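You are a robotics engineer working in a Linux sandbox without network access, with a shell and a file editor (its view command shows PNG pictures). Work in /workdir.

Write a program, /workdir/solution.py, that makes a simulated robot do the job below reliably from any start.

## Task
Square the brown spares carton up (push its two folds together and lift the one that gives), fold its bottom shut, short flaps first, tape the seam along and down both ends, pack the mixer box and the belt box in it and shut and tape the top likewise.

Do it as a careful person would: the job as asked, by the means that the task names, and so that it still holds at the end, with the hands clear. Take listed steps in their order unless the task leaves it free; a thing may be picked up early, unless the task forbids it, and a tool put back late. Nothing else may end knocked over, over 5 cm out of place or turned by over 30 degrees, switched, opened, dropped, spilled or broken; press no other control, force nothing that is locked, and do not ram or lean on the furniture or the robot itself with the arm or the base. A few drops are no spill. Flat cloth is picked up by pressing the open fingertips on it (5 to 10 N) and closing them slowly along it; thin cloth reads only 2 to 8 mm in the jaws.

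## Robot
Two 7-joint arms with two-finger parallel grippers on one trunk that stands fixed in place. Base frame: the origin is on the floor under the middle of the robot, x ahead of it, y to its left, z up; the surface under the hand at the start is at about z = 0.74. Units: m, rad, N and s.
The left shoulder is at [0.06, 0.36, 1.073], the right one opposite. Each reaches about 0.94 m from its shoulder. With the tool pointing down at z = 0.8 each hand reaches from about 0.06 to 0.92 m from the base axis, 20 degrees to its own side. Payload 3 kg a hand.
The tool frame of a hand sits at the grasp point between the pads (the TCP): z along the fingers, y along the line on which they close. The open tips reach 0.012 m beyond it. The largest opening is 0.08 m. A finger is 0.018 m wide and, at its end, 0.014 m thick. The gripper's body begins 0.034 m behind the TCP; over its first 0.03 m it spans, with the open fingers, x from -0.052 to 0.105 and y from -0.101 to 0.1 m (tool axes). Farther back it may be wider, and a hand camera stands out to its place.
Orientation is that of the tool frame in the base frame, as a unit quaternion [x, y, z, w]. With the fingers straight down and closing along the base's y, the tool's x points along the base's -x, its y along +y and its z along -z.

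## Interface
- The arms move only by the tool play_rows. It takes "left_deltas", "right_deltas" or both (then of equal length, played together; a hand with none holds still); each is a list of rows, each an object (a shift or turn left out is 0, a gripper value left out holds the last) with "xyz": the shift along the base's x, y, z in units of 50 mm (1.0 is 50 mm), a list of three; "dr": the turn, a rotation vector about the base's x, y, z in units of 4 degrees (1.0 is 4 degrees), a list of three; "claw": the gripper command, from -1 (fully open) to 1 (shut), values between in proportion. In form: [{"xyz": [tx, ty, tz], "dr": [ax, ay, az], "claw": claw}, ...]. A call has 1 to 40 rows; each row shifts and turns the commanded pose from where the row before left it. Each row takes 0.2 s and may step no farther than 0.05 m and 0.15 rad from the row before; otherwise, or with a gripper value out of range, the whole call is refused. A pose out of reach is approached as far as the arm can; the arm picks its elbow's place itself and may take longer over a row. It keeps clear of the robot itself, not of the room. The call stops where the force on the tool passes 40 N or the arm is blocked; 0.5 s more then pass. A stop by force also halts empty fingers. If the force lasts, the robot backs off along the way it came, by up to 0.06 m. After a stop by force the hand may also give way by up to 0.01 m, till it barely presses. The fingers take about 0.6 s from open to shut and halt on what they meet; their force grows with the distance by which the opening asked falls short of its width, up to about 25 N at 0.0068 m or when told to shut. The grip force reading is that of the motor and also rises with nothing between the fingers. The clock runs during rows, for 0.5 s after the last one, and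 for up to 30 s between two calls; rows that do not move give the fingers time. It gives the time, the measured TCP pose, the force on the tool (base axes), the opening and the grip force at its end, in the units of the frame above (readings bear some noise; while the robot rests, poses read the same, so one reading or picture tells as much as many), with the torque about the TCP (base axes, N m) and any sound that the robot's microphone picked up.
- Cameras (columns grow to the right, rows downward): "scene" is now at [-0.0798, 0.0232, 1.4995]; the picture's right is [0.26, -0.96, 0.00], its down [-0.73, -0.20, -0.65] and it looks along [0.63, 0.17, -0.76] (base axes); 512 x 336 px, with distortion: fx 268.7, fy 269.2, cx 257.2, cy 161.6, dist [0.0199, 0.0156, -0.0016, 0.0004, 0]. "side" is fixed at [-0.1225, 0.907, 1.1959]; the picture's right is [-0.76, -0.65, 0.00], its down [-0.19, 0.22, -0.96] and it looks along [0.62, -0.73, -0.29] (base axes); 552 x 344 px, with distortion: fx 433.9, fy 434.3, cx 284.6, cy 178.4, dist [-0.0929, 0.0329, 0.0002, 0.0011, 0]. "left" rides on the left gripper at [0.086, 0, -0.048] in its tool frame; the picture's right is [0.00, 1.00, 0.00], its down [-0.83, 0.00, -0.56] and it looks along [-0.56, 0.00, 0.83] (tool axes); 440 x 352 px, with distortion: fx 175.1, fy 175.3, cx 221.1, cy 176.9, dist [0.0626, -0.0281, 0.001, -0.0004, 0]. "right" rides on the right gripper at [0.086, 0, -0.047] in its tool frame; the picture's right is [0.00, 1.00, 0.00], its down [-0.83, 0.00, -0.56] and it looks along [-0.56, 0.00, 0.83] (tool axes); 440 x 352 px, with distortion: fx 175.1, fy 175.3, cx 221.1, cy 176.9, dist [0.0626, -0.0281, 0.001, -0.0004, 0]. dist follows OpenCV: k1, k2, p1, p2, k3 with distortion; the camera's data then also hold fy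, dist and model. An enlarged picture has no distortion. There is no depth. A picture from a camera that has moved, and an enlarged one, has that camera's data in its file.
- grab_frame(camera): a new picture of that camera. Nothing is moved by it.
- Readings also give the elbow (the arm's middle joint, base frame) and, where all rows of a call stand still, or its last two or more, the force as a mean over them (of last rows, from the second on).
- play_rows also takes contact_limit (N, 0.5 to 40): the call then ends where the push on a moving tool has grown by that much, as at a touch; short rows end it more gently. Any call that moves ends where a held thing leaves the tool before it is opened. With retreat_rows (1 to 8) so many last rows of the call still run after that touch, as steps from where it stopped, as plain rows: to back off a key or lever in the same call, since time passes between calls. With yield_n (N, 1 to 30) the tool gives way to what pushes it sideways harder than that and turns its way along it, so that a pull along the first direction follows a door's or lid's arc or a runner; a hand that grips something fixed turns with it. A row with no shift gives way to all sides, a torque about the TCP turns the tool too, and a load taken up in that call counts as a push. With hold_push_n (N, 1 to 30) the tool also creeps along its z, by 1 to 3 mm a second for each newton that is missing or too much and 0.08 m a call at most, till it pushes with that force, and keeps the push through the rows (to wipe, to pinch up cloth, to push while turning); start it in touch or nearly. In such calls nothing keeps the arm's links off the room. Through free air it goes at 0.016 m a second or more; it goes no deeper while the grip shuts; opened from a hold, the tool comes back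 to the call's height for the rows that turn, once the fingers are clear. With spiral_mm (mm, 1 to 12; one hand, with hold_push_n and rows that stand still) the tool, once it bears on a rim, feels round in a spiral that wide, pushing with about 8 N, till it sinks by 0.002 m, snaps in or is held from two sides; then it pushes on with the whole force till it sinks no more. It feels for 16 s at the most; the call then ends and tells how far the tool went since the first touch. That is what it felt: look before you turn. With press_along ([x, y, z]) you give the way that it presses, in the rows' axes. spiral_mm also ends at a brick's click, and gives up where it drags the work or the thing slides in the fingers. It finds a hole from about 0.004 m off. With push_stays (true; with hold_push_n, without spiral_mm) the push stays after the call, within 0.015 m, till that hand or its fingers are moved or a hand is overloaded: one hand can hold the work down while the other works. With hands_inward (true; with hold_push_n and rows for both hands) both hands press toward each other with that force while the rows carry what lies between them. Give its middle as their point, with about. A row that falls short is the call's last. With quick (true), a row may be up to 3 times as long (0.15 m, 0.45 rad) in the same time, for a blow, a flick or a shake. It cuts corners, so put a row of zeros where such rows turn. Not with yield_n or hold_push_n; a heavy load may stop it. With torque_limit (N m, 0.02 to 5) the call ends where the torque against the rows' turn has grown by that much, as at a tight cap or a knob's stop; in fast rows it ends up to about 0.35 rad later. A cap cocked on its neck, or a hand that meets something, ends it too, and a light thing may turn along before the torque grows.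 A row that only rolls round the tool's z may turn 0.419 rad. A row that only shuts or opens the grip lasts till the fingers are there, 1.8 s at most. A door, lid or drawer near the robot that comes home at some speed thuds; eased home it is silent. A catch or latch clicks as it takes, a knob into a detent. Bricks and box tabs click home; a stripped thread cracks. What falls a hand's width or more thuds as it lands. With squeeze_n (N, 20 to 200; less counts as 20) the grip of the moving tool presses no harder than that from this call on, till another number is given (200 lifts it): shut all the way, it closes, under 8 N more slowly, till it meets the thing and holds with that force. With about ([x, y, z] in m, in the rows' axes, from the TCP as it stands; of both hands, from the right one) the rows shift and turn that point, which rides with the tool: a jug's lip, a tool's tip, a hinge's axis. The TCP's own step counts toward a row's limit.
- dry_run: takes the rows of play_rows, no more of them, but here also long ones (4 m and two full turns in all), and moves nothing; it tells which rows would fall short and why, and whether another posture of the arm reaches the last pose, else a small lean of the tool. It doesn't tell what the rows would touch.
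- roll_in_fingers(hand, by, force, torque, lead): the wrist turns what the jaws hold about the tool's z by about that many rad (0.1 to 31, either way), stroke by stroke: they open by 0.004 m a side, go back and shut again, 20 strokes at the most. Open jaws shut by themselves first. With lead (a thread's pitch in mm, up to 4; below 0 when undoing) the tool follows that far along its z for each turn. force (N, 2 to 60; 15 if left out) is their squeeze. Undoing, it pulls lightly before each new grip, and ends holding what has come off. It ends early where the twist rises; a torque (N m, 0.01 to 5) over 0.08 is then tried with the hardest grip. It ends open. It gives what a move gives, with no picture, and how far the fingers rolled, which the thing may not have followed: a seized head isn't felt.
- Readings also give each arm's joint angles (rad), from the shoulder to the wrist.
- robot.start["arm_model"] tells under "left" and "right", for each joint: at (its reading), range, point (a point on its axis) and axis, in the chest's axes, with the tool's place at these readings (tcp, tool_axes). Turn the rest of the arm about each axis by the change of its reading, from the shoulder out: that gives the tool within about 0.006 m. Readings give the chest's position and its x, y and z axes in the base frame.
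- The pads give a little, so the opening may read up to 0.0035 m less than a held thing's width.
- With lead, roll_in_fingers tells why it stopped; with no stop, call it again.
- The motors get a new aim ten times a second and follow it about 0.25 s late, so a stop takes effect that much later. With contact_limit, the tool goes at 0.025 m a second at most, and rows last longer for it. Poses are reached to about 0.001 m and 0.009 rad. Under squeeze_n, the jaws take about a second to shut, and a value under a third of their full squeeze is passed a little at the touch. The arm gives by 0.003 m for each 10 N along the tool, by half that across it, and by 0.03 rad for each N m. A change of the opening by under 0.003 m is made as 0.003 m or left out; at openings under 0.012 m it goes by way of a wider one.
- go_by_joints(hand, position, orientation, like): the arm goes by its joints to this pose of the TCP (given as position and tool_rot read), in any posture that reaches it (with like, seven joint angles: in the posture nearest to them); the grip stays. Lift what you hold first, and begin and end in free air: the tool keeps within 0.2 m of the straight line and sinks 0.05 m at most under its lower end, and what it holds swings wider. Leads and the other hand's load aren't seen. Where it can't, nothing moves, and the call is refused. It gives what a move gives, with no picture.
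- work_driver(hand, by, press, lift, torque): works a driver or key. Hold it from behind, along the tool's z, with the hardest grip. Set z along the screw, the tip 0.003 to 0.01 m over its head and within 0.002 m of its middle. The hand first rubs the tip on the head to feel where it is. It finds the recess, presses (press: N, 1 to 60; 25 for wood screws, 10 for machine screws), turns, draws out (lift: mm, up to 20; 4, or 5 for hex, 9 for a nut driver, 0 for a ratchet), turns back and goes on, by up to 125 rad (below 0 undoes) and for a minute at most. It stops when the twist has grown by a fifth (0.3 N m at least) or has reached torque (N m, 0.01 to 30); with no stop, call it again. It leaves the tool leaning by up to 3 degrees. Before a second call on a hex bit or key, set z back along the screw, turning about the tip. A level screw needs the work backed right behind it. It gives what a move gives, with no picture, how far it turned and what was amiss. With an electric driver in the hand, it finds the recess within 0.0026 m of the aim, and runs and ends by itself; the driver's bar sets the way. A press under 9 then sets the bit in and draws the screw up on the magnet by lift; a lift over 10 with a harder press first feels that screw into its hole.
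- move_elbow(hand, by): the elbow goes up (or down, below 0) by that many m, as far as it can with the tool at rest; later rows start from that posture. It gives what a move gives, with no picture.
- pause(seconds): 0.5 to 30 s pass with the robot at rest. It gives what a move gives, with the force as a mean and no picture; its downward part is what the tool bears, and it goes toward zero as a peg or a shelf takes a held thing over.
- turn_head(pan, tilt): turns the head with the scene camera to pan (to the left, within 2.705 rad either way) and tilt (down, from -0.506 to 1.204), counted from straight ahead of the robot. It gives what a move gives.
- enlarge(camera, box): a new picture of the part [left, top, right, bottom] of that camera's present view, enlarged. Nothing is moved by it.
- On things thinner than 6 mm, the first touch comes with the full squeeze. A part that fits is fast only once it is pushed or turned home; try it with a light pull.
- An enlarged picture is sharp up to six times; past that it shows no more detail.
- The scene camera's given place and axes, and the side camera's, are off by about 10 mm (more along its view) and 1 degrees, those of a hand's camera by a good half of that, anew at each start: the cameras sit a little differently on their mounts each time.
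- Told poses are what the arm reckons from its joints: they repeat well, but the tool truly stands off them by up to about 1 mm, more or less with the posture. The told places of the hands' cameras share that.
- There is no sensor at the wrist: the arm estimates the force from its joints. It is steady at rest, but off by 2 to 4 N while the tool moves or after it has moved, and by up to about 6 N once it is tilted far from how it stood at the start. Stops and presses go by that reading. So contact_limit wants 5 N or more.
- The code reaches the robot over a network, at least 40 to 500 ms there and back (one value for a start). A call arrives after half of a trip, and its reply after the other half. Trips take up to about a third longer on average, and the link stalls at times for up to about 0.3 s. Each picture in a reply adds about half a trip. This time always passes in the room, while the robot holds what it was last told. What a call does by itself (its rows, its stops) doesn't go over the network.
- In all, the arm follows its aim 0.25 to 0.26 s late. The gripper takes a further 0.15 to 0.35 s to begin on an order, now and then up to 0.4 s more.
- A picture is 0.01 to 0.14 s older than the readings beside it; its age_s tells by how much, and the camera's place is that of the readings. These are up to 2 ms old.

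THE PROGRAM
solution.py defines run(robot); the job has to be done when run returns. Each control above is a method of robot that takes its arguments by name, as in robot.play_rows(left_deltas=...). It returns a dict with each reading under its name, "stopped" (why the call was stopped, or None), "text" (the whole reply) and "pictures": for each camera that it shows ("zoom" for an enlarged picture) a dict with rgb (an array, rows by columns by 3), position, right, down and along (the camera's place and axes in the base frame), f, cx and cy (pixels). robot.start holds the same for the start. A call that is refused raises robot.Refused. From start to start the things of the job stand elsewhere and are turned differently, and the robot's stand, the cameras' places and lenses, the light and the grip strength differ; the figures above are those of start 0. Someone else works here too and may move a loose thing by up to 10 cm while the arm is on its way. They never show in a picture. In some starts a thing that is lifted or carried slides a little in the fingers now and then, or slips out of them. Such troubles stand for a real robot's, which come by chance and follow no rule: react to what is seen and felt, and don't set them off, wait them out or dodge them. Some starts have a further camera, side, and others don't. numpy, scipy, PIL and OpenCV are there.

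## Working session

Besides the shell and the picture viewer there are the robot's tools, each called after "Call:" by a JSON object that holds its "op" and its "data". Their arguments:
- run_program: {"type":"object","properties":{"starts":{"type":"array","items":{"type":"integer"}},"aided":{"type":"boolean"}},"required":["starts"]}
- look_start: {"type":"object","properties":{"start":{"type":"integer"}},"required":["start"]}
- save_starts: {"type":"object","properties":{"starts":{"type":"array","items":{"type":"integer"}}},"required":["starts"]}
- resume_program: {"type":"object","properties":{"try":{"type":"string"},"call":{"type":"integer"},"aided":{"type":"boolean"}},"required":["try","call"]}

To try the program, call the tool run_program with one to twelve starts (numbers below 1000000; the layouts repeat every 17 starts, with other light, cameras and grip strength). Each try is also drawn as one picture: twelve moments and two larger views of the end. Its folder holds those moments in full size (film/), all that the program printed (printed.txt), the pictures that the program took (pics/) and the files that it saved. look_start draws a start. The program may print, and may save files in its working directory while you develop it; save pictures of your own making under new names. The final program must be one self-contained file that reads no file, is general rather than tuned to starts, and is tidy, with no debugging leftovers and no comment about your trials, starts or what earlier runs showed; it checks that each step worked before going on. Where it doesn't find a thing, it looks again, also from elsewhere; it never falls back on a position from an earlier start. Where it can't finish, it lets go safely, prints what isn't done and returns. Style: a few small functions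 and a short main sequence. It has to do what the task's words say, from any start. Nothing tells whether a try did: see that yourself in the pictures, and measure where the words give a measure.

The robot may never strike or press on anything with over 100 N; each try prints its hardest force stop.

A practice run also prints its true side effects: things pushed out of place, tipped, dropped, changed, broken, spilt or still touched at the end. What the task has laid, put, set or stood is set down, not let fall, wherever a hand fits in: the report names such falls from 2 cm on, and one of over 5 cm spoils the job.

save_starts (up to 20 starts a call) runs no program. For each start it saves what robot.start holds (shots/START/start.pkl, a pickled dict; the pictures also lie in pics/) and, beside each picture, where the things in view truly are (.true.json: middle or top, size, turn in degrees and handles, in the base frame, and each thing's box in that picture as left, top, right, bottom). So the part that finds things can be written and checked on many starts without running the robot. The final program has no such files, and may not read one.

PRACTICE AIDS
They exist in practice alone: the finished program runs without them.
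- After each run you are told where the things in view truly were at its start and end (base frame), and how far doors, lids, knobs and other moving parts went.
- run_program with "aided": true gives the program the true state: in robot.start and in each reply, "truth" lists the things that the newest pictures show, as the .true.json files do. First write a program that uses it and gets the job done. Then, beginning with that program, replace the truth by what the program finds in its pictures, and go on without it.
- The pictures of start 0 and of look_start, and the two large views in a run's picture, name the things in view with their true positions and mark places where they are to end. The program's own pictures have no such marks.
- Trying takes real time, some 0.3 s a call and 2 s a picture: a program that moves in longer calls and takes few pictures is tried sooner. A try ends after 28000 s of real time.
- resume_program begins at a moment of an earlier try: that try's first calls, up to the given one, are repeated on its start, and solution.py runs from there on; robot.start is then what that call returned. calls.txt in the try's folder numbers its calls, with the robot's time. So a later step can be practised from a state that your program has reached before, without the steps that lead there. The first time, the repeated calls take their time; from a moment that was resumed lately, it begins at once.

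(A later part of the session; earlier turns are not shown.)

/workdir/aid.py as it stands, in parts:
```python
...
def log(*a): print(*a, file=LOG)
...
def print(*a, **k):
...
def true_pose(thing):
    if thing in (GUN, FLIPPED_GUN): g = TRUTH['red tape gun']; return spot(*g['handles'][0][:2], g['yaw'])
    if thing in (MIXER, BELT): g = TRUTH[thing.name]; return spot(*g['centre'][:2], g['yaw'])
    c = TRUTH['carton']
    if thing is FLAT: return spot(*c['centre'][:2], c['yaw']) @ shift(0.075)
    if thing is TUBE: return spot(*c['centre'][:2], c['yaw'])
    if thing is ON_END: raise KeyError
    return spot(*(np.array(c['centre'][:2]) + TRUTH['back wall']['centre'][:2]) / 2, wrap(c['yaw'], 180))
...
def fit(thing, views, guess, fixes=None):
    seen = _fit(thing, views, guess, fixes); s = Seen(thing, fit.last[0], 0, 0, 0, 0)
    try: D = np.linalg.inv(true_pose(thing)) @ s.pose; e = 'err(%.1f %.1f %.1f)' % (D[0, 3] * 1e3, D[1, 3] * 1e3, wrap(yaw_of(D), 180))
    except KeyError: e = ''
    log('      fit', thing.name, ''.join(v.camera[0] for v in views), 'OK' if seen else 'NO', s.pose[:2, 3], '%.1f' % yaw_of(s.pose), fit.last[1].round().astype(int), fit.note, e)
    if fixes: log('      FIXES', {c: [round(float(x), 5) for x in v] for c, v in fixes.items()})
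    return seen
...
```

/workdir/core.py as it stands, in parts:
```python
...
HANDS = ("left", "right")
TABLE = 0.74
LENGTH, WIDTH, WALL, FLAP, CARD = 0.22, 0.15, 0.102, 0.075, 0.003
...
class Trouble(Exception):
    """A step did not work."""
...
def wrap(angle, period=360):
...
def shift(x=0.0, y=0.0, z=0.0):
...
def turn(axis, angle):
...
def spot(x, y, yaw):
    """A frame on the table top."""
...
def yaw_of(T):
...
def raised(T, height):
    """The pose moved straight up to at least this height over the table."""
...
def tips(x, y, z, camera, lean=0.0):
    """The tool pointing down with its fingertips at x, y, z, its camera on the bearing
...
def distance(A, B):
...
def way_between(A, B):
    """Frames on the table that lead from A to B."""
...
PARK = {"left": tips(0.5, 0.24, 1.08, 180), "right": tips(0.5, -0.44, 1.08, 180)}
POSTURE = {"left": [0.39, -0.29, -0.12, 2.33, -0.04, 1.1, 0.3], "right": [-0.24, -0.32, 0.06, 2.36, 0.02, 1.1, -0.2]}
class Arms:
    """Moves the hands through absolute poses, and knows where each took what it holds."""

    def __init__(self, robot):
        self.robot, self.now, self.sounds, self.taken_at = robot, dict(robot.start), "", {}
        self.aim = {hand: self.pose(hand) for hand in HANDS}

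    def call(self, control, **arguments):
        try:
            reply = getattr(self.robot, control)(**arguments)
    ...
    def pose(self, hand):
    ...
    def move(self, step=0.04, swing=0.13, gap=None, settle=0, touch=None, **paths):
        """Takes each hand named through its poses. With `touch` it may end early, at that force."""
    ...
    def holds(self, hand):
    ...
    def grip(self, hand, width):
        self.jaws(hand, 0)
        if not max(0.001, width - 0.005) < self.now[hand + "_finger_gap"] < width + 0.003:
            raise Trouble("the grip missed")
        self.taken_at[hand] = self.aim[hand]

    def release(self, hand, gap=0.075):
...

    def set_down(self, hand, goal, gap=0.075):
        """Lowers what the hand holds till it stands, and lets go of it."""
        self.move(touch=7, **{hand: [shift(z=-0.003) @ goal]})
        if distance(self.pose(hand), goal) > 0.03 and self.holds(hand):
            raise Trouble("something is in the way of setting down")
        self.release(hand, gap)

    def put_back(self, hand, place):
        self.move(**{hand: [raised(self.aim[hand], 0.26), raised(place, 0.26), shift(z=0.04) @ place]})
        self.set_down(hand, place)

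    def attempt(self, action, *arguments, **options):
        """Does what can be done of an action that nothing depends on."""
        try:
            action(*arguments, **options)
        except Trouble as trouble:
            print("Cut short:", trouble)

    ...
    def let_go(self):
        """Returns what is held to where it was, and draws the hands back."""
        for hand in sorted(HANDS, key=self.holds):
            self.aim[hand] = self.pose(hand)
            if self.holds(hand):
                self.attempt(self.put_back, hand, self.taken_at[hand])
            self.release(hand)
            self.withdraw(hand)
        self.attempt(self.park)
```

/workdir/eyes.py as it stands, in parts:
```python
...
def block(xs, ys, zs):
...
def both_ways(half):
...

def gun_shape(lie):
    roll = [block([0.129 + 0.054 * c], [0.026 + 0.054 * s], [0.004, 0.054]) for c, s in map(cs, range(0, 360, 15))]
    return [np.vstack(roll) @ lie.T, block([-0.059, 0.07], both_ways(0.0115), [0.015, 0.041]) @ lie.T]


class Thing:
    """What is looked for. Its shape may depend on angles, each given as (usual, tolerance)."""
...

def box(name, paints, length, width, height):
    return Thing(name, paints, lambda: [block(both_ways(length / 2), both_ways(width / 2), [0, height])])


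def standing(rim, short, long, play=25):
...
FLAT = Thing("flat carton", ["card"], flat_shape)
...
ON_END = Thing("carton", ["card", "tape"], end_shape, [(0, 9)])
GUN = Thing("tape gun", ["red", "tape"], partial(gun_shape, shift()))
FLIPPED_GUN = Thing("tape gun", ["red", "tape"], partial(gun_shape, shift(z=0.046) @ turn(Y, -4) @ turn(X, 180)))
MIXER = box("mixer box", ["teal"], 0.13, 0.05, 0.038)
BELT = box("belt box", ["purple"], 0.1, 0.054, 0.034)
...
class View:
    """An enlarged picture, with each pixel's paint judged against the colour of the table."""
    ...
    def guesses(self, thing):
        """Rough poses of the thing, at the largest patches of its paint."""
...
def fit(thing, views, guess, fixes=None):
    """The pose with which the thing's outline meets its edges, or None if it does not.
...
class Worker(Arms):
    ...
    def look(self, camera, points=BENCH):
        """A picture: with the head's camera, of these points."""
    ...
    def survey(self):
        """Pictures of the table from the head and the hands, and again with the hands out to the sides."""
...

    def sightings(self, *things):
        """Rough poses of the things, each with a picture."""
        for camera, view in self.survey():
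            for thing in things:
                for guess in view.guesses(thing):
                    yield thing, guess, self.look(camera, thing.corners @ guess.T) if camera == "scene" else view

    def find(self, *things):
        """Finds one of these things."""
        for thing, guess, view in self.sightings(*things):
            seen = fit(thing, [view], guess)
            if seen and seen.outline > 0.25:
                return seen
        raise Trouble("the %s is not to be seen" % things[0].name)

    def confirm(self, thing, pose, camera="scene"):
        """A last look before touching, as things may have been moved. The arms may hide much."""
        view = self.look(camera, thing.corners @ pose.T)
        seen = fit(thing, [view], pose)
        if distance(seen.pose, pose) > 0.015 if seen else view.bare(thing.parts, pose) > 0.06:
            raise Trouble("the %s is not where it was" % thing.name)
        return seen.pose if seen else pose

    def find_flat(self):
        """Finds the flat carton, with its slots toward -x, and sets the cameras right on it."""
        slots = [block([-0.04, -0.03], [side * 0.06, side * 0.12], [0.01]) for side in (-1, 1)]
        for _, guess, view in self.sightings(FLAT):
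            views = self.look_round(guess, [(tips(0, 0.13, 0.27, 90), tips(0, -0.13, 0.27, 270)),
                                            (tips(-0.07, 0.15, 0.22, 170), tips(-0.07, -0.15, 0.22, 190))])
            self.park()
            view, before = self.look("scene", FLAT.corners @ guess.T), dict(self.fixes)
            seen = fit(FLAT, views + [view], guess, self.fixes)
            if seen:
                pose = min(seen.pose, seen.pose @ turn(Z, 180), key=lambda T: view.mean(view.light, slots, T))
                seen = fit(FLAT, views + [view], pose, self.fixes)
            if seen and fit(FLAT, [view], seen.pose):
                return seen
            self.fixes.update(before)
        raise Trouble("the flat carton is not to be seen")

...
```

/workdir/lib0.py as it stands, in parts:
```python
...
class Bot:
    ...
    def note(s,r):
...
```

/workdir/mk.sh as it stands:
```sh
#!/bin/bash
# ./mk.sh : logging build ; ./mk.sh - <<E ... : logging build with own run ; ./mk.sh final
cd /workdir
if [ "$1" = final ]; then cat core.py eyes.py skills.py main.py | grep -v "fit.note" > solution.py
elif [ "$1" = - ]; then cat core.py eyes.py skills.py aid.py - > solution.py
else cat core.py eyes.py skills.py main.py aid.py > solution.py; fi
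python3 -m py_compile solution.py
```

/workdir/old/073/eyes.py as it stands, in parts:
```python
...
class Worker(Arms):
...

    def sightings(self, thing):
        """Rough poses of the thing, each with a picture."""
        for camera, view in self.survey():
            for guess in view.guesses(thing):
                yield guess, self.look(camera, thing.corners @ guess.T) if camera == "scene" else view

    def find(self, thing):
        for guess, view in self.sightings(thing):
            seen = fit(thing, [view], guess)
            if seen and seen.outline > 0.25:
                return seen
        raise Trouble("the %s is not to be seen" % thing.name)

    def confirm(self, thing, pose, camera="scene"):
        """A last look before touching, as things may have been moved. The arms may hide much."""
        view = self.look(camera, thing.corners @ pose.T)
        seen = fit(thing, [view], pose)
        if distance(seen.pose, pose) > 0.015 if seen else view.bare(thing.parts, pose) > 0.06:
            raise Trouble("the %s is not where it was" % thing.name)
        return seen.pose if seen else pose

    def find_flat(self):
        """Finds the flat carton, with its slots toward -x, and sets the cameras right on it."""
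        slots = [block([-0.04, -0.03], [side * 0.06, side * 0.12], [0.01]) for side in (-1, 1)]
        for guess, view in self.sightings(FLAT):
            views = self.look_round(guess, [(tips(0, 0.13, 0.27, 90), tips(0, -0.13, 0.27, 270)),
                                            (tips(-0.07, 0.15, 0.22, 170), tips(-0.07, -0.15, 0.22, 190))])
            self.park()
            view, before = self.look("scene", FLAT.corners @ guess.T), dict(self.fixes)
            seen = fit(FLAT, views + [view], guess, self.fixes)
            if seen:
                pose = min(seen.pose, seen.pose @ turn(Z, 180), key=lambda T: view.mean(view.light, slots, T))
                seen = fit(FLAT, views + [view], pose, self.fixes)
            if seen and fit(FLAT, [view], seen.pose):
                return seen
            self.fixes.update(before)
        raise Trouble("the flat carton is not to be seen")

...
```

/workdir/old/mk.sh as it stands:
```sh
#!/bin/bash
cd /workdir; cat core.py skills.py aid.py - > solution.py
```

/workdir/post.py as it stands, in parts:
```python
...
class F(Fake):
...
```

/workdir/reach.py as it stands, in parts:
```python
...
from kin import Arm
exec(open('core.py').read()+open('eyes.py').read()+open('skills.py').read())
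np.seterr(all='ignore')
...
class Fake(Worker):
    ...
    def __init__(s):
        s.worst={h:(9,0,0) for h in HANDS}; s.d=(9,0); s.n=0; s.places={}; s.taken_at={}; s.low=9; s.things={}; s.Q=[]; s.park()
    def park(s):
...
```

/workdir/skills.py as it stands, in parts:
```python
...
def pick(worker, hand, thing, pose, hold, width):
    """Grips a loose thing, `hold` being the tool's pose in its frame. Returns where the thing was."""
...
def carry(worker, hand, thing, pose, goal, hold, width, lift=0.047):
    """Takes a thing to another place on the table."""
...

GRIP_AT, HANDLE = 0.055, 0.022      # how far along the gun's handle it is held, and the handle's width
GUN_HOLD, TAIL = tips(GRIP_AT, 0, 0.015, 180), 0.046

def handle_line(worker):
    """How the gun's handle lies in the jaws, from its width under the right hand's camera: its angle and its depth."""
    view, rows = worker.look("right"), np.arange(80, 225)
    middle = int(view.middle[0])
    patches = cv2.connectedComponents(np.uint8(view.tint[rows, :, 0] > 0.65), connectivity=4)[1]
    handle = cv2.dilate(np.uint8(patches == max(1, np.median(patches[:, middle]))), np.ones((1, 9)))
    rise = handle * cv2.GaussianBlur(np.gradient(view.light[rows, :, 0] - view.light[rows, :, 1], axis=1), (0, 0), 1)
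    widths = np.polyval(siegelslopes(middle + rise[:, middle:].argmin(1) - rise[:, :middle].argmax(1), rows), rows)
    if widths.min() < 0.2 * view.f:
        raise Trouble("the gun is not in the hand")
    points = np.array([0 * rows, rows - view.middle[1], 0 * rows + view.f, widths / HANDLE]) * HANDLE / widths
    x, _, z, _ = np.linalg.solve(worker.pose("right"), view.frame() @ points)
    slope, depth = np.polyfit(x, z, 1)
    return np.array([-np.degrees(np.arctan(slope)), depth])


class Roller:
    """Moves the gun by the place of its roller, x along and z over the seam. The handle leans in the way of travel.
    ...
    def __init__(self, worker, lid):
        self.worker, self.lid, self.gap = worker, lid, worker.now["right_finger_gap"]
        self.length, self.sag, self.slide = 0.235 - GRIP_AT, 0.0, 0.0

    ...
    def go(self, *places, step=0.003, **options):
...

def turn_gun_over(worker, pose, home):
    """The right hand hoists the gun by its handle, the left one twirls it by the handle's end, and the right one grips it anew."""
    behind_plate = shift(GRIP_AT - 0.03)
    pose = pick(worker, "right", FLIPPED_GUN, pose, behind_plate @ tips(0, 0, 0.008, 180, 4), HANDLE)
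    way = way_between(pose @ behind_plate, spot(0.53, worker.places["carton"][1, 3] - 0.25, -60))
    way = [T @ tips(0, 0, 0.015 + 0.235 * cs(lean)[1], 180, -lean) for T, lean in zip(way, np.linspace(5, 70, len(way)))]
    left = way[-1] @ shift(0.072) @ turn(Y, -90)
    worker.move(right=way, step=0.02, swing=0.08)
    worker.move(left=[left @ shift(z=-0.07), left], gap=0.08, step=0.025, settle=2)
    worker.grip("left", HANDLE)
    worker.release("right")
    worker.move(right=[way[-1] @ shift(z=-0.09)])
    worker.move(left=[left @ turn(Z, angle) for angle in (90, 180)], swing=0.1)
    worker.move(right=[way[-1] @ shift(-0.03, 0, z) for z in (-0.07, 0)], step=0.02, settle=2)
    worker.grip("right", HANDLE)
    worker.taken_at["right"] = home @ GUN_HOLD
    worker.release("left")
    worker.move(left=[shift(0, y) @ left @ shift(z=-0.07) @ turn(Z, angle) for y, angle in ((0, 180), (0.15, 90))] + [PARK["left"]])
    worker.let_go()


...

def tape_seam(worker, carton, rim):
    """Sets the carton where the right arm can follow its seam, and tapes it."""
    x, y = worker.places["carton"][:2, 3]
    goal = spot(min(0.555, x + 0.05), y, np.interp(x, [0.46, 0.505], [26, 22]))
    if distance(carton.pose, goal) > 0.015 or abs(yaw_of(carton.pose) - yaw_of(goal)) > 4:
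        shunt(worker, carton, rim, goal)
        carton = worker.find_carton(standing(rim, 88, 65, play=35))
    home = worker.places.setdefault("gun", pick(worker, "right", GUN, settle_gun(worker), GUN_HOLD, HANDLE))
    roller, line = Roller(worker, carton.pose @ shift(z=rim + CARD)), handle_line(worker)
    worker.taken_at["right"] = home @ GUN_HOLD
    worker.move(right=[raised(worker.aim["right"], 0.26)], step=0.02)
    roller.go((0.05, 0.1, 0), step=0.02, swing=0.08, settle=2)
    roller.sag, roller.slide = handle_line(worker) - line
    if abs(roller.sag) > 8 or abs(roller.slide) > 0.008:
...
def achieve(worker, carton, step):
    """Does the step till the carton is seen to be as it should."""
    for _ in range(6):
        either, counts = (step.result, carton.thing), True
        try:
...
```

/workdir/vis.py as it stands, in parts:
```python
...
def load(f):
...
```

```bash
cd /workdir
python3 - <<'E'
import re
def sub(f,a,b):
    s=open(f).read(); assert s.count(a)==1,(f,a,s.count(a)); open(f,'w').write(s.replace(a,b))
sub('eyes.py','''def gun_shape(lie):
    roll = [block([0.129 + 0.054 * c], [0.026 + 0.054 * s], [0.004, 0.054]) for c, s in map(cs, range(0, 360, 15))]
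    return [np.vstack(roll) @ lie.T, block([-0.059, 0.07], both_ways(0.0115), [0.015, 0.041]) @ lie.T]
''','''def reel(x, y, radius):
    return np.vstack([block([x + radius * c], [y + radius * s], [-0.024, 0.026]) for c, s in map(cs, range(0, 360, 15))])
''')
sub('eyes.py','''def box(name, paints''','''class Gun(Thing):
    """The tape gun in one of the ways it can lie: rolled about its handle (x), its nose tilted up.
    It is held from above, `grip_at` along the handle."""
    PARTS = roll, handle = reel(0.129, 0.026, 0.054), block([-0.059, 0.07], both_ways(0.0115), both_ways(0.013))
    FEET = np.vstack([*PARTS, reel(0.235, -0.0345, 0.0105), block([0.235], [-0.0345], [-0.028])])

    def __init__(self, rolled, tilt, grip_at, width):
        self.rolled, self.tilt, self.grip_at, self.width = rolled, tilt, grip_at, width
        self.hold = self.leaning(-tilt) @ turn(X, -rolled) @ tips(grip_at, 0, -0.013, 180)
        super().__init__("tape gun", ["red", "tape"], lambda: [part @ self.leaning(-tilt).T for part in self.PARTS])

    def leaning(self, angle):
        """The gun as it touches the table with its handle raised by this angle, the grip over the origin."""
        T = turn(Y, angle) @ turn(X, self.rolled) @ shift(-self.grip_at)
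        return shift(z=-(self.FEET @ T.T)[:, 2].min()) @ T


def box(name, paints''')
sub('eyes.py','''GUN = Thing("tape gun", ["red", "tape"], partial(gun_shape, shift()))
FLIPPED_GUN = Thing("tape gun", ["red", "tape"], partial(gun_shape, shift(z=0.046) @ turn(Y, -4) @ turn(X, 180)))
''','''GUN = Gun(0, 0, 0.055, 0.022)
FALLEN_GUNS = Gun(180, 4, 0.025, 0.022), Gun(-90, 21, 0.025, 0.026), Gun(90, 6.5, 0.025, 0.026)
''')
sub('eyes.py',"    PARTS = roll, handle = reel","    PARTS = reel")
sub('eyes.py','''        """Rough poses of the things, each with a picture."""
        for camera, view in self.survey():
            for thing in things:
                for guess in view.guesses(thing):
                    yield thing, guess, self''','''        """Rough poses of the things, each with a picture."""
        for camera, view in self.survey():
            for thing in things:
                for guess in view.guesses(thing):
                    yield guess, self''')
sub('eyes.py','''        """Finds one of these things."""
        for thing, guess, view in self.sightings(*things):
            seen = fit(thing, [view], guess)
            if seen and seen.outline > 0.25:
                return seen
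''','''        """Finds a thing, and tells which of these it is most like."""
        for guess, view in self.sightings(*things):
            found = [seen for seen in (fit(thing, [view], guess) for thing in things) if seen and seen.outline > 0.25]
            if found:
                return max(found, key=lambda seen: seen.outline)
''')
sub('eyes.py',"for _, guess, view in self.sightings(FLAT)","for guess, view in self.sightings(FLAT)")
E
cat > guntest.py <<'E'
import json,sys,glob
exec(open('core.py').read()+open('eyes.py').read())
np.seterr(all='ignore')
def view(f,cam='scene'):
    j=json.load(open(f[:-4]+'.json')); j['rgb']=cv2.imread(f)[...,::-1]
    return View(cam,j,{c:np.zeros(6) for c in ('scene','left','right')})
G=(GUN,)+FALLEN_GUNS
for a in sys.argv[1:]:
    run,w,z=a.split(':'); W,V=(view(f'runs/{run}/pics/{n}_zoom.png') for n in (w,z))
    for g0 in G[:1]+G[2:3]:
        guess=min(W.guesses(g0),key=lambda T:T[1,3])
        print(a,g0.rolled,end=' ')
        for g in G:
            s=fit(g,[V],guess); print('| %4d'%g.rolled,'OK' if s else 'NO',fit.note[1:],end=' ')
        print()
E
python3 guntest.py 085_start96:256:257 085_start96:165:166 085_start96:221:222 080_start69:184:187 080_start69:155:156 080_start69:215:216
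```

```text
085_start96:256:257 0 |    0 NO (0.99, 0.247, -2968, 0.36) |  180 NO (0.99, 0.086, 1524, 0.3) |  -90 NO (0.84, 0.159, -816, 0.36) |   90 NO (0.99, 0.252, -3505, 0.31) 
085_start96:256:257 -90 |    0 NO (0.59, 0.006, 10009, 0.25) |  180 NO (0.41, 0.041, 8307, 0.17) |  -90 NO (0.43, 0.033, 6531, 0.17) |   90 NO (0.45, 0.039, 6376, 0.17) 
085_start96:165:166 0 |    0 OK (1.0, 0.0, 9376, 0.38) |  180 NO (0.44, 0.023, 6521, 0.15) |  -90 OK (1.0, 0.024, 7805, 0.36) |   90 NO (0.45, 0.048, 4751, 0.15) 
085_start96:165:166 -90 |    0 OK (1.0, 0.0, 9376, 0.38) |  180 NO (0.44, 0.023, 6529, 0.15) |  -90 OK (1.0, 0.024, 7805, 0.36) |   90 NO (0.45, 0.048, 4756, 0.15) 
085_start96:221:222 0 |    0 OK (1.0, 0.0, 9326, 0.38) |  180 NO (0.49, 0.024, 6412, 0.17) |  -90 OK (1.0, 0.023, 7729, 0.36) |   90 NO (1.0, 0.264, 1470, 0.3) 
085_start96:221:222 -90 |    0 OK (1.0, 0.0, 9326, 0.38) |  180 NO (0.4, 0.025, 6526, 0.13) |  -90 OK (1.0, 0.022, 7740, 0.36) |   90 NO (0.39, 0.05, 4688, 0.13) 
080_start69:184:187 0 |    0 NO (0.47, 0.048, -1617, 0.18) |  180 OK (1.0, 0.0, 1020, 0.42) |  -90 NO (0.46, 0.042, -2668, 0.16) |   90 OK (0.97, 0.024, -374, 0.36) 
080_start69:184:187 -90 |    0 NO (0.95, 0.335, -2512, 0.19) |  180 OK (1.0, 0.0, 1020, 0.42) |  -90 NO (0.44, 0.042, -2707, 0.16) |   90 OK (0.97, 0.024, -374, 0.36) 
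080_start69:155:156 0 |    0 OK (0.87, 0.0, 11804, 0.44) |  180 NO (0.55, 0.026, 9133, 0.26) |  -90 OK (0.74, 0.017, 10063, 0.33) |   90 NO (0.42, 0.061, 7221, 0.16) 
080_start69:155:156 -90 |    0 OK (0.96, 0.0, 11792, 0.48) |  180 NO (0.55, 0.026, 9133, 0.26) |  -90 OK (0.74, 0.017, 10063, 0.32) |   90 NO (0.43, 0.059, 7232, 0.16) 
080_start69:215:216 0 |    0 OK (0.95, 0.0, 11521, 0.47) |  180 NO (0.6, 0.024, 8925, 0.28) |  -90 OK (0.74, 0.017, 9700, 0.32) |   90 NO (0.4, 0.058, 6873, 0.15) 
080_start69:215:216 -90 |    0 OK (0.95, 0.0, 11514, 0.47) |  180 NO (0.54, 0.028, 8794, 0.25) |  -90 OK (0.75, 0.017, 9701, 0.32) |   90 NO (0.38, 0.056, 6905, 0.15) 
```

```bash
cd /workdir && cat > sub.py <<'E'
def sub(f,a,b,n=1):
    s=open(f).read(); assert s.count(a)==n,(f,a,s.count(a)); open(f,'w').write(s.replace(a,b))
def between(f,a,b,new):
    s=open(f).read(); i=s.index(a); j=s.index(b,i); open(f,'w').write(s[:i]+new+s[j:])
E
python3 - <<'E'
from sub import *
between('eyes.py','class Gun(Thing):','def box(name','''class Gun(Thing):
    """The tape gun in one of the ways it can lie: rolled about its handle (x), with its nose tilted up.
    It is held from above, `grip_at` along the handle."""
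    PARTS = reel(0.129, 0.026, 0.054), block([-0.059, 0.07], both_ways(0.0115), both_ways(0.013))
    FEET = np.vstack([*PARTS, reel(0.235, -0.0345, 0.0105), block([0.235], [-0.0345], [-0.028])])

    def __init__(self, rolled, tilt, grip_at, width):
        self.rolled, self.tilt, self.grip_at, self.width = rolled, tilt, grip_at, width
        self.hold = self.held(-tilt)
        super().__init__("tape gun", ["red", "tape"], lambda: [part @ self.leaning(-tilt).T for part in self.PARTS])

    def leaning(self, angle):
        """The gun's pose when it touches the table with its handle raised by this angle."""
        T = turn(Y, angle) @ turn(X, self.rolled)
        return shift(z=-(self.FEET @ T.T)[:, 2].min()) @ T

    def held(self, angle):
        return self.leaning(angle) @ turn(X, -self.rolled) @ tips(self.grip_at, 0, -0.013, 180)


''')
sub('eyes.py','''FALLEN_GUNS = Gun(180, 4, 0.025, 0.022), Gun(-90, 21, 0.025, 0.026), Gun(90, 6.5, 0.025, 0.026)''',
 '''GUNS = GUN, Gun(-180, 4, 0.025, 0.022), Gun(-90, 21, 0.025, 0.026), Gun(90, 6.5, 0.025, 0.026)''')
between('eyes.py','    def sightings(self','    def confirm(self','''    def sightings(self, thing):
        """Rough poses of the thing, each with a picture."""
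        for camera, view in self.survey():
            for guess in view.guesses(thing):
                yield guess, self.look(camera, thing.corners @ guess.T) if camera == "scene" else view

    def find(self, thing):
        for guess, view in self.sightings(thing):
            seen = fit(thing, [view], guess)
            if seen and seen.outline > 0.25:
                return seen
        raise Trouble("the %s is not to be seen" % thing.name)

    def find_gun(self):
        """Finds the tape gun. It takes two cameras to tell which way up it lies."""
        for guess, view in self.sightings(GUN):
            views = [view, self.look("scene" if view.camera == "right" else "right")]
            found = [seen for seen in (fit(gun, views, guess) for gun in GUNS) if seen and seen.outline > 0.2]
            if found:
                return max(found, key=lambda seen: seen.outline)
        raise Trouble("the tape gun is not to be seen")

''')
# core
sub('core.py','and knows where each took what it holds.','and knows the way back for what each holds.')
sub('core.py','self.taken_at[hand] = self.aim[hand]','self.way_back[hand] = [self.aim[hand]]')
between('core.py','    def put_back(self','    def attempt(','''    def put_back(self, hand):
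        high, way = raised(self.aim[hand], 0.26), self.way_back[hand]
        self.move(**{hand: [high, raised(way[0], high[2, 3] - TABLE)] + [shift(z=0.04) @ T for T in way]})
        self.set_down(hand, way[-1])

''')
sub('core.py','self.attempt(self.put_back, hand, self.taken_at[hand])','self.attempt(self.put_back, hand)')
sub('core.py','taken_at','way_back',3)
# skills
between('skills.py','GRIP_AT, HANDLE =','def handle_line','''TAIL = 0.046        # how far the tape runs down each end


''')
sub('skills.py','widths / HANDLE]) * HANDLE / widths','widths / GUN.width]) * GUN.width / widths')
sub('skills.py','0.235 - GRIP_AT','0.235 - GUN.grip_at')
between('skills.py','def turn_gun_over','def tape_seam','''def hoist(worker, gun, pose):
    """The tool's way from the gun's place to beside the carton. The gun is too nose-heavy to be held level,
    so its nose stays on the table while its handle rises."""
    way = [pose] + way_between(pose, spot(0.52, worker.places["carton"][1, 3] - 0.235, -60))
    return [T @ gun.held(angle) for T, angle in zip(way, np.linspace(-gun.tilt, 50, len(way)))]


def turn_gun_over(worker, gun, pose, home):
    """The right hand hoists the gun, the left one twirls it by the handle's end, and the right one grips it anew."""
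    way = hoist(worker, gun, pick(worker, "right", gun, pose, gun.hold, gun.width))
    right = spot(0.53, worker.places["carton"][1, 3] - 0.25, -60) @ tips(0, 0, 0.236, 180, -70)
    left = right @ shift(0.072) @ turn(Y, -90)
    worker.move(right=way + [right], step=0.02, swing=0.08)
    worker.move(left=[left @ shift(z=-0.07), left], gap=0.08, step=0.025, settle=2)
    worker.grip("left", gun.width)
    worker.release("right")
    worker.move(right=[right @ shift(z=-0.09)])
    worker.move(left=[left @ turn(Z, -gun.rolled * k) for k in (0.5, 1)], swing=0.1)
    worker.move(right=[right @ shift(gun.grip_at - GUN.grip_at, 0, z) for z in (-0.07, 0)], step=0.02, settle=2)
    worker.grip("right", GUN.width)
    worker.way_back["right"] = hoist(worker, GUN, home)[::-1]
    worker.release("left", 0.05)
    worker.move(left=[shift(0, y) @ left @ shift(z=-0.07) @ turn(Z, -gun.rolled * k) for y, k in ((0, 1), (0.15, 0.5))] + [PARK["left"]])
    worker.let_go()


def settle_gun(worker):
    """Sees to it that the gun lies as it lay when it was taken. Returns its pose."""
    for _ in range(4):
        seen = worker.find_gun()
        home = worker.places.get("gun", seen.pose)
        moved, turned = distance(seen.pose @ GUN.hold, home @ GUN.hold), abs(wrap(yaw_of(seen.pose) - yaw_of(home)))
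        if seen.thing is not GUN:
            turn_gun_over(worker, seen.thing, seen.pose, home)
        elif moved > 0.025 or turned > 12:
            carry(worker, "right", GUN, seen.pose, home, GUN.hold, GUN.width, lift=0.047 if moved < 0.1 and turned < 30 else 0.235)
        else:
            return seen.pose
    raise Trouble("the gun does not stay in its place")


''')
between('skills.py','    home = worker.places.setdefault("gun"','    roller.go((0.05, 0.1, 0)','''    pose = pick(worker, "right", GUN, settle_gun(worker), GUN.hold, GUN.width)
    worker.way_back["right"] = hoist(worker, GUN, worker.places.setdefault("gun", pose))[::-1]
    roller, line, way = Roller(worker, carton.pose @ shift(z=rim + CARD)), handle_line(worker), hoist(worker, GUN, pose)
    worker.move(right=way + [shift(z=rim + 0.08) @ way[-1]], step=0.02, swing=0.08)
''')
sub('skills.py','    for _ in range(6):\n        either','    for _ in range(10):\n        either')
sub('aid.py','if thing in (GUN, FLIPPED_GUN)','if thing in GUNS')
sub('aid.py',"log('      fit', thing.name,","log('      fit', thing.name + str(getattr(thing, 'rolled', '')),")
sub('reach.py','s.taken_at={}','s.way_back={}')
sub('reach.py',"    def set_down(s","    def find_gun(s): return seen(s.gun,s.things[s.gun])\n    def set_down(s")
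E
grep -n "GUN_HOLD\|HANDLE\|taken_at\|FLIPPED" core.py eyes.py skills.py main.py; cat > hoisttest.py <<'E'
from post import *
G=[(.453,-.307,8.5,.555,-.058),(.53,-.471,10,.555,-.11),(.588,-.432,24,.555,-.11),(.491,-.621,22,.555,-.11),(.528,-.515,-9,.555,-.11),(.413,-.633,19,.555,-.11),(.556,-.4,-14,.555,-.11),(.451,-.516,34,.495,-.11),(.565,-.587,34,.555,-.11),(.487,-.588,19,.49,-.11),(.603,-.581,9,.555,-.11),(.325,-.553,21,.505,-.11),(.5,-.5,10,.46,-.11)]
def job(a):
    (gx,gy,gyaw,x,y),mode=a; w=F(POSTURE); w.places['carton']=spot(x,y,-10); T=spot(min(0.555,x+0.05),y,np.interp(x,[.46,.505],[26,22]))
    w.gun=RR.GUN; w.things={RR.GUN:spot(gx,gy,gyaw)}
    if mode in (.176,.102): RR.tape_seam(w,seen(standing(mode,88,50),T),mode); w.put_back('right')
    else: RR.turn_gun_over(w,RR.GUNS[mode],spot(gx,gy,gyaw),spot(gx,gy,gyaw)); w.put_back('right')
    return ' '.join('%5.2fj%dm%-2d'%w.worst[h] for h in (HANDS if mode>=1 else HANDS[1:]))
with Pool() as pool:
    M=(.176,.102,1,2,3); R=pool.map(job,[(g,m) for g in G for m in M])
    for i,g in enumerate(G): print('%-32s'%str(g),' | '.join(R[5*i:5*i+5]))
E
python3 hoisttest.py
```

```text
(0.453, -0.307, 8.5, 0.555, -0.058)  0.19j4m17 |  0.25j4m17 |  0.64j7m8   0.34j4m1  |  0.71j4m8  -0.54j6m3  |  0.65j7m8   0.31j4m1 
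(0.53, -0.471, 10, 0.555, -0.11)  0.22j4m17 |  0.27j4m17 |  0.32j4m6   0.62j4m1  |  0.33j4m6   0.53j4m1  |  0.34j4m4   0.59j4m1 
(0.588, -0.432, 24, 0.555, -0.11)  0.22j4m17 |  0.27j4m17 |  0.32j4m6   0.79j4m1  |  0.33j4m6   0.62j6m2  |  0.34j4m4   0.76j4m1 
(0.491, -0.621, 22, 0.555, -0.11)  0.21j4m17 |  0.28j4m17 |  0.32j4m6   0.68j4m1  |  0.33j4m6   0.65j4m3  |  0.34j4m4   0.67j4m1 
(0.528, -0.515, -9, 0.555, -0.11)  0.22j4m17 |  0.27j4m17 |  0.32j4m6   0.65j4m1  |  0.33j4m6   0.36j6m3  |  0.34j4m4   0.62j4m1 
(0.413, -0.633, 19, 0.555, -0.11)  0.21j4m17 |  0.28j4m17 |  0.32j4m6   0.49j4m1  |  0.33j4m6   0.48j4m1  |  0.34j4m4   0.48j4m1 
(0.556, -0.4, -14, 0.555, -0.11)  0.22j4m17 |  0.27j4m17 |  0.32j4m6   0.67j4m1  |  0.33j4m6   0.37j6m2  |  0.34j4m4   0.64j4m1 
(0.451, -0.516, 34, 0.495, -0.11)  0.20j4m17 |  0.27j4m17 |  0.32j4m6   0.40j4m1  |  0.33j4m6   0.40j4m1  |  0.34j4m4   0.40j4m1 
(0.565, -0.587, 34, 0.555, -0.11)  0.21j4m17 |  0.28j4m17 |  0.32j4m6   0.85j4m1  |  0.33j4m6   0.79j4m3  |  0.34j4m4   0.84j4m1 
(0.487, -0.588, 19, 0.49, -0.11)  0.20j4m17 |  0.26j4m17 |  0.32j4m6   0.61j4m1  |  0.33j4m6   0.58j4m1  |  0.34j4m4   0.60j4m1 
(0.603, -0.581, 9, 0.555, -0.11)  0.22j4m17 |  0.27j4m17 |  0.32j4m6   0.96j4m3  |  0.33j4m6   0.70j6m2  |  0.34j4m4   0.93j6m2 
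(0.325, -0.553, 21, 0.505, -0.11)  0.19j4m1  |  0.19j4m1  |  0.32j4m6   0.11j4m1  |  0.33j4m6  -0.51j3m3  |  0.34j4m4   0.10j4m1 
(0.5, -0.5, 10, 0.46, -0.11)      0.17j4m17 |  0.22j4m17 |  0.32j4m6   0.54j4m1  |  0.33j4m6   0.47j4m1  |  0.34j4m4   0.52j4m1 
```

```bash
cd /workdir && ./mk.sh && echo ok; cat sm.sh marks.sh lg.sh
```

```text
ok
#!/bin/bash
# ./sm.sh RUN : one summary per start
for d in runs/$1*; do echo "== $d: $(grep -c '^[0-9]' $d/log.txt) calls; steps $(grep -c ===== $d/log.txt)"; grep -E '^# |=====' $d/log.txt | awk '/^=====/{s=$0; sub(/ after call.*/,"",s); sub(/===== /,"",s); next} {print "  [" s "] " substr($0,1,150)}' | head -${2:-8}; done
#!/bin/bash
for d in runs/$1*; do echo "${d#runs/} g$(grep -m1 'handle slope' $d/log.txt | sed 's/.*grip //') roll$(grep -c ' roll:' $d/log.txt): $(grep -E 'mark' $d/log.txt | sed -E "s/.*mark \['scene', 'left', 'right'\] tape/T/; s/.*mark \['scene'\] tape/N/; s/.*mark \['left'\] tape/F/; s/.*mark .*(teal|purple)/\1/" | tr '\n' ' ')"; done
#!/bin/bash
# ./lg.sh RUNDIR FROM TO : compact log between calls
awk -v a=$2 -v b=$3 '{ if ($1 ~ /^[0-9]+$/) c=$1; if (c>=a && c<=b) print }' $( [ -f runs/$1/log.txt ] && echo runs/$1/log.txt || ls runs/$1*/log.txt ) | grep -vE "   pic|park:|look_round|FIXES|draw_back" | sed -E 's/ +/ /g; s/\[ /[/g; s/([^0-9])0\.([0-9])/\1.\2/g' | cut -c1-${4:-200}
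```

Call:
{"op": "run_program", "data": {"starts": [101,96], "aided": true}}

```text
start 101: the program ran to its end; ended at 1197 s after 562 calls; force stops 0; side effects: none; picture: runs/086_start101/film.png
truly, at the start (base frame, m): brown spares carton middle [0.428, -0.118, 0.742], turned -111.0 degrees; mixer box middle [0.328, 0.16, 0.759], turned -162.0 degrees; brown spares carton inside top [0.387, -0.102, 0.818], turned -111.0 degrees; belt box middle [0.546, 0.086, 0.757], turned -157.0 degrees; brown spares carton back top flap middle [0.458, -0.29, 0.751], turned to 0.0 degrees (shut 90.0, open 0.0); invoice binder middle [0.84, 0.33, 0.865], turned -90.0 degrees; brown spares carton back wall middle [0.375, -0.258, 0.751], turned to 178.0 degrees (shut 90.0, open 0.0); brown spares carton front top flap middle [0.511, -0.149, 0.742], turned to 0.0 degrees (shut 90.0, open 0.0); brown spares carton left top flap middle [0.52, -0.115, 0.748], turned to 0.0 degrees (shut 90.0, open 0.0); red tape gun middle [0.408, -0.504, 0.769], turned 22.0 degrees; brown spares carton left wall middle [0.441, -0.085, 0.748], turned to 2.0 degrees (shut 90.0, open 0.0); leaflet middle [0.844, -0.114, 0.873], turned -89.0 degrees; brown spares carton left bottom flap middle [0.361, -0.055, 0.748], turned to 0.0 degrees (shut 90.0, open 0.0); brown spares carton back bottom flap middle [0.292, -0.227, 0.751], turned to 0.0 degrees (shut 90.0, open 0.0); brown spares carton front bottom flap middle [0.345, -0.086, 0.742], turned to 0.0 degrees (shut 90.0, open 0.0)
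truly, at the end (base frame, m): brown spares carton middle [0.567, -0.185, 0.866], turned 23.0 degrees; mixer box middle [0.399, 0.241, 0.759], turned 90.0 degrees; brown spares carton inside top [0.538, -0.114, 0.911], turned 23.0 degrees; belt box middle [0.539, 0.241, 0.757], turned -90.0 degrees; brown spares carton front bottom flap middle [0.556, -0.157, 0.94], turned to 53.3 degrees (shut 90.0, open 0.0); red tape gun middle [0.412, -0.502, 0.769], turned 22.0 degrees; brown spares carton back bottom flap middle [0.526, -0.069, 0.94], turned to 53.3 degrees (shut 90.0, open 0.0); brown spares carton left bottom flap middle [0.474, -0.143, 0.913], turned to 90.0 degrees (shut 90.0, open 0.0); brown spares carton back wall middle [0.515, -0.041, 0.866], turned to 92.6 degrees (shut 90.0, open 0.0); brown spares carton left wall middle [0.438, -0.156, 0.866], turned to 87.4 degrees (shut 90.0, open 0.0); brown spares carton right bottom flap middle [0.608, -0.083, 0.913], turned to 90.0 degrees (shut 90.0, open 0.0); brown spares carton front top flap middle [0.567, -0.184, 0.778], turned to 1.4 degrees (shut 90.0, open 0.0); invoice binder middle [0.84, 0.33, 0.865], turned -90.0 degrees; brown spares carton back top flap middle [0.515, -0.042, 0.778], turned to 1.3 degrees (shut 90.0, open 0.0); brown spares carton left top flap middle [0.438, -0.156, 0.782], turned to 0.2 degrees (shut 90.0, open 0.0)
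truly, parts that move: brown spares carton back top flap turns from 90 (shut) to 0 (open) degrees: 0 at the start, 0 to 1.7 on the way, 1.3 at the end; brown spares carton back wall turns from 90 (shut) to 0 (open) degrees: 178 at the start, 45 to 178 on the way, 92.6 at the end; brown spares carton front top flap turns from 90 (shut) to 0 (open) degrees: 0 at the start, 0 to 2.1 on the way, 1.4 at the end; brown spares carton left top flap turns from 90 (shut) to 0 (open) degrees: 0 at the start, 0 to 0.3 on the way, 0.2 at the end; brown spares carton left wall turns from 90 (shut) to 0 (open) degrees: 2 at the start, 2 to 135 on the way, 87.4 at the end; brown spares carton left bottom flap turns from 90 (shut) to 0 (open) degrees: 0 at the start, 0 to 152.3 on the way, 90 at the end; brown spares carton back bottom flap turns from 90 (shut) to 0 (open) degrees: 0 at the start, -2.3 to 90.3 on the way, 53.3 at the end; brown spares carton front bottom flap turns from 90 (shut) to 0 (open) degrees: 0 at the start, 0 to 90.3 on the way, 53.3 at the end
Trouble: the tape has parted
Trouble: the tape has parted
Trouble: the tape has parted
Trouble: the tape does not stick
Trouble: the tape has parted
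Trouble: the tape has parted
Trouble: the tape has parted
Trouble: the tape has parted
Trouble: the tape does not stick
Trouble: the tape has parted
Not done (it keeps failing): tape the bottom; lay it on its end; stand it upright; spread the long flaps; pack the mixer box; pack the belt box; fold the top's short flaps; fold the top's long flaps; tape the top.

start 96: the program ran to its end; ended at 1151 s after 557 calls; force stops 0; side effects: none; picture: runs/086_start96/film.png
truly, at the start (base frame, m): brown spares carton middle [0.356, -0.053, 0.742], turned -78.0 degrees; mixer box middle [0.477, 0.205, 0.759], turned 45.0 degrees; brown spares carton inside top [0.312, -0.062, 0.818], turned -78.0 degrees; belt box middle [0.535, 0.069, 0.757], turned 44.0 degrees; brown spares carton back top flap middle [0.473, -0.182, 0.751], turned to 0.0 degrees (shut 90.0, open 0.0); brown spares carton back wall middle [0.386, -0.2, 0.751], turned to 178.0 degrees (shut 90.0, open 0.0); brown spares carton front top flap middle [0.443, -0.035, 0.742], turned to 0.0 degrees (shut 90.0, open 0.0); brown spares carton left top flap middle [0.432, -0.002, 0.748], turned to 0.0 degrees (shut 90.0, open 0.0); brown spares carton left wall middle [0.349, -0.019, 0.748], turned to 2.0 degrees (shut 90.0, open 0.0); brown spares carton back bottom flap middle [0.299, -0.218, 0.751], turned to 0.0 degrees (shut 90.0, open 0.0); brown spares carton front bottom flap middle [0.269, -0.071, 0.742], turned to 0.0 degrees (shut 90.0, open 0.0); brown spares carton left bottom flap middle [0.266, -0.036, 0.748], turned to 0.0 degrees (shut 90.0, open 0.0); leaflet middle [0.876, -0.18, 0.873], turned -74.0 degrees
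truly, at the end (base frame, m): brown spares carton middle [0.563, -0.182, 0.866], turned 23.0 degrees; mixer box middle [0.477, 0.205, 0.759], turned 45.0 degrees; brown spares carton inside top [0.533, -0.111, 0.911], turned 23.0 degrees; belt box middle [0.64, 0.242, 0.757], turned 90.0 degrees; brown spares carton front bottom flap middle [0.551, -0.154, 0.94], turned to 53.3 degrees (shut 90.0, open 0.0); brown spares carton back bottom flap middle [0.521, -0.066, 0.94], turned to 53.3 degrees (shut 90.0, open 0.0); red tape gun middle [0.576, -0.537, 0.769], turned 19.0 degrees; brown spares carton left bottom flap middle [0.469, -0.14, 0.914], turned to 89.5 degrees (shut 90.0, open 0.0); brown spares carton back wall middle [0.509, -0.038, 0.866], turned to 92.6 degrees (shut 90.0, open 0.0); brown spares carton left wall middle [0.433, -0.154, 0.866], turned to 87.4 degrees (shut 90.0, open 0.0); brown spares carton right bottom flap middle [0.603, -0.079, 0.913], turned to 90.3 degrees (shut 90.0, open 0.0); brown spares carton front top flap middle [0.563, -0.181, 0.778], turned to 1.2 degrees (shut 90.0, open 0.0); brown spares carton back top flap middle [0.509, -0.039, 0.778], turned to 1.5 degrees (shut 90.0, open 0.0); brown spares carton left top flap middle [0.433, -0.154, 0.782], turned to 0.2 degrees (shut 90.0, open 0.0)
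truly, parts that move: brown spares carton back top flap turns from 90 (shut) to 0 (open) degrees: 0 at the start, -0.2 to 1.6 on the way, 1.5 at the end; brown spares carton back wall turns from 90 (shut) to 0 (open) degrees: 178 at the start, 45 to 178 on the way, 92.6 at the end; brown spares carton front top flap turns from 90 (shut) to 0 (open) degrees: 0 at the start, 0 to 2.7 on the way, 1.2 at the end; brown spares carton left top flap turns from 90 (shut) to 0 (open) degrees: 0 at the start, 0 to 0.3 on the way, 0.2 at the end; brown spares carton left wall turns from 90 (shut) to 0 (open) degrees: 2 at the start, 2 to 135 on the way, 87.4 at the end; brown spares carton back bottom flap turns from 90 (shut) to 0 (open) degrees: 0 at the start, -2.3 to 90.3 on the way, 53.3 at the end; brown spares carton front bottom flap turns from 90 (shut) to 0 (open) degrees: 0 at the start, 0 to 90.3 on the way, 53.3 at the end; brown spares carton left bottom flap turns from 90 (shut) to 0 (open) degrees: 0 at the start, 0 to 150.1 on the way, 89.5 at the end
Trouble: the tape has parted
Trouble: the tape has parted
Trouble: the tape has parted
Trouble: the tape does not stick
Trouble: the tape does not stick
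Trouble: the tape does not stick
Trouble: the tape does not stick
Trouble: the tape does not stick
Trouble: the tape does not stick
Trouble: the tape has parted
Not done (it keeps failing): tape the bottom; lay it on its end; stand it upright; spread the long flaps; pack the mixer box; pack the belt box; fold the top's short flaps; fold the top's long flaps; tape the top.
```

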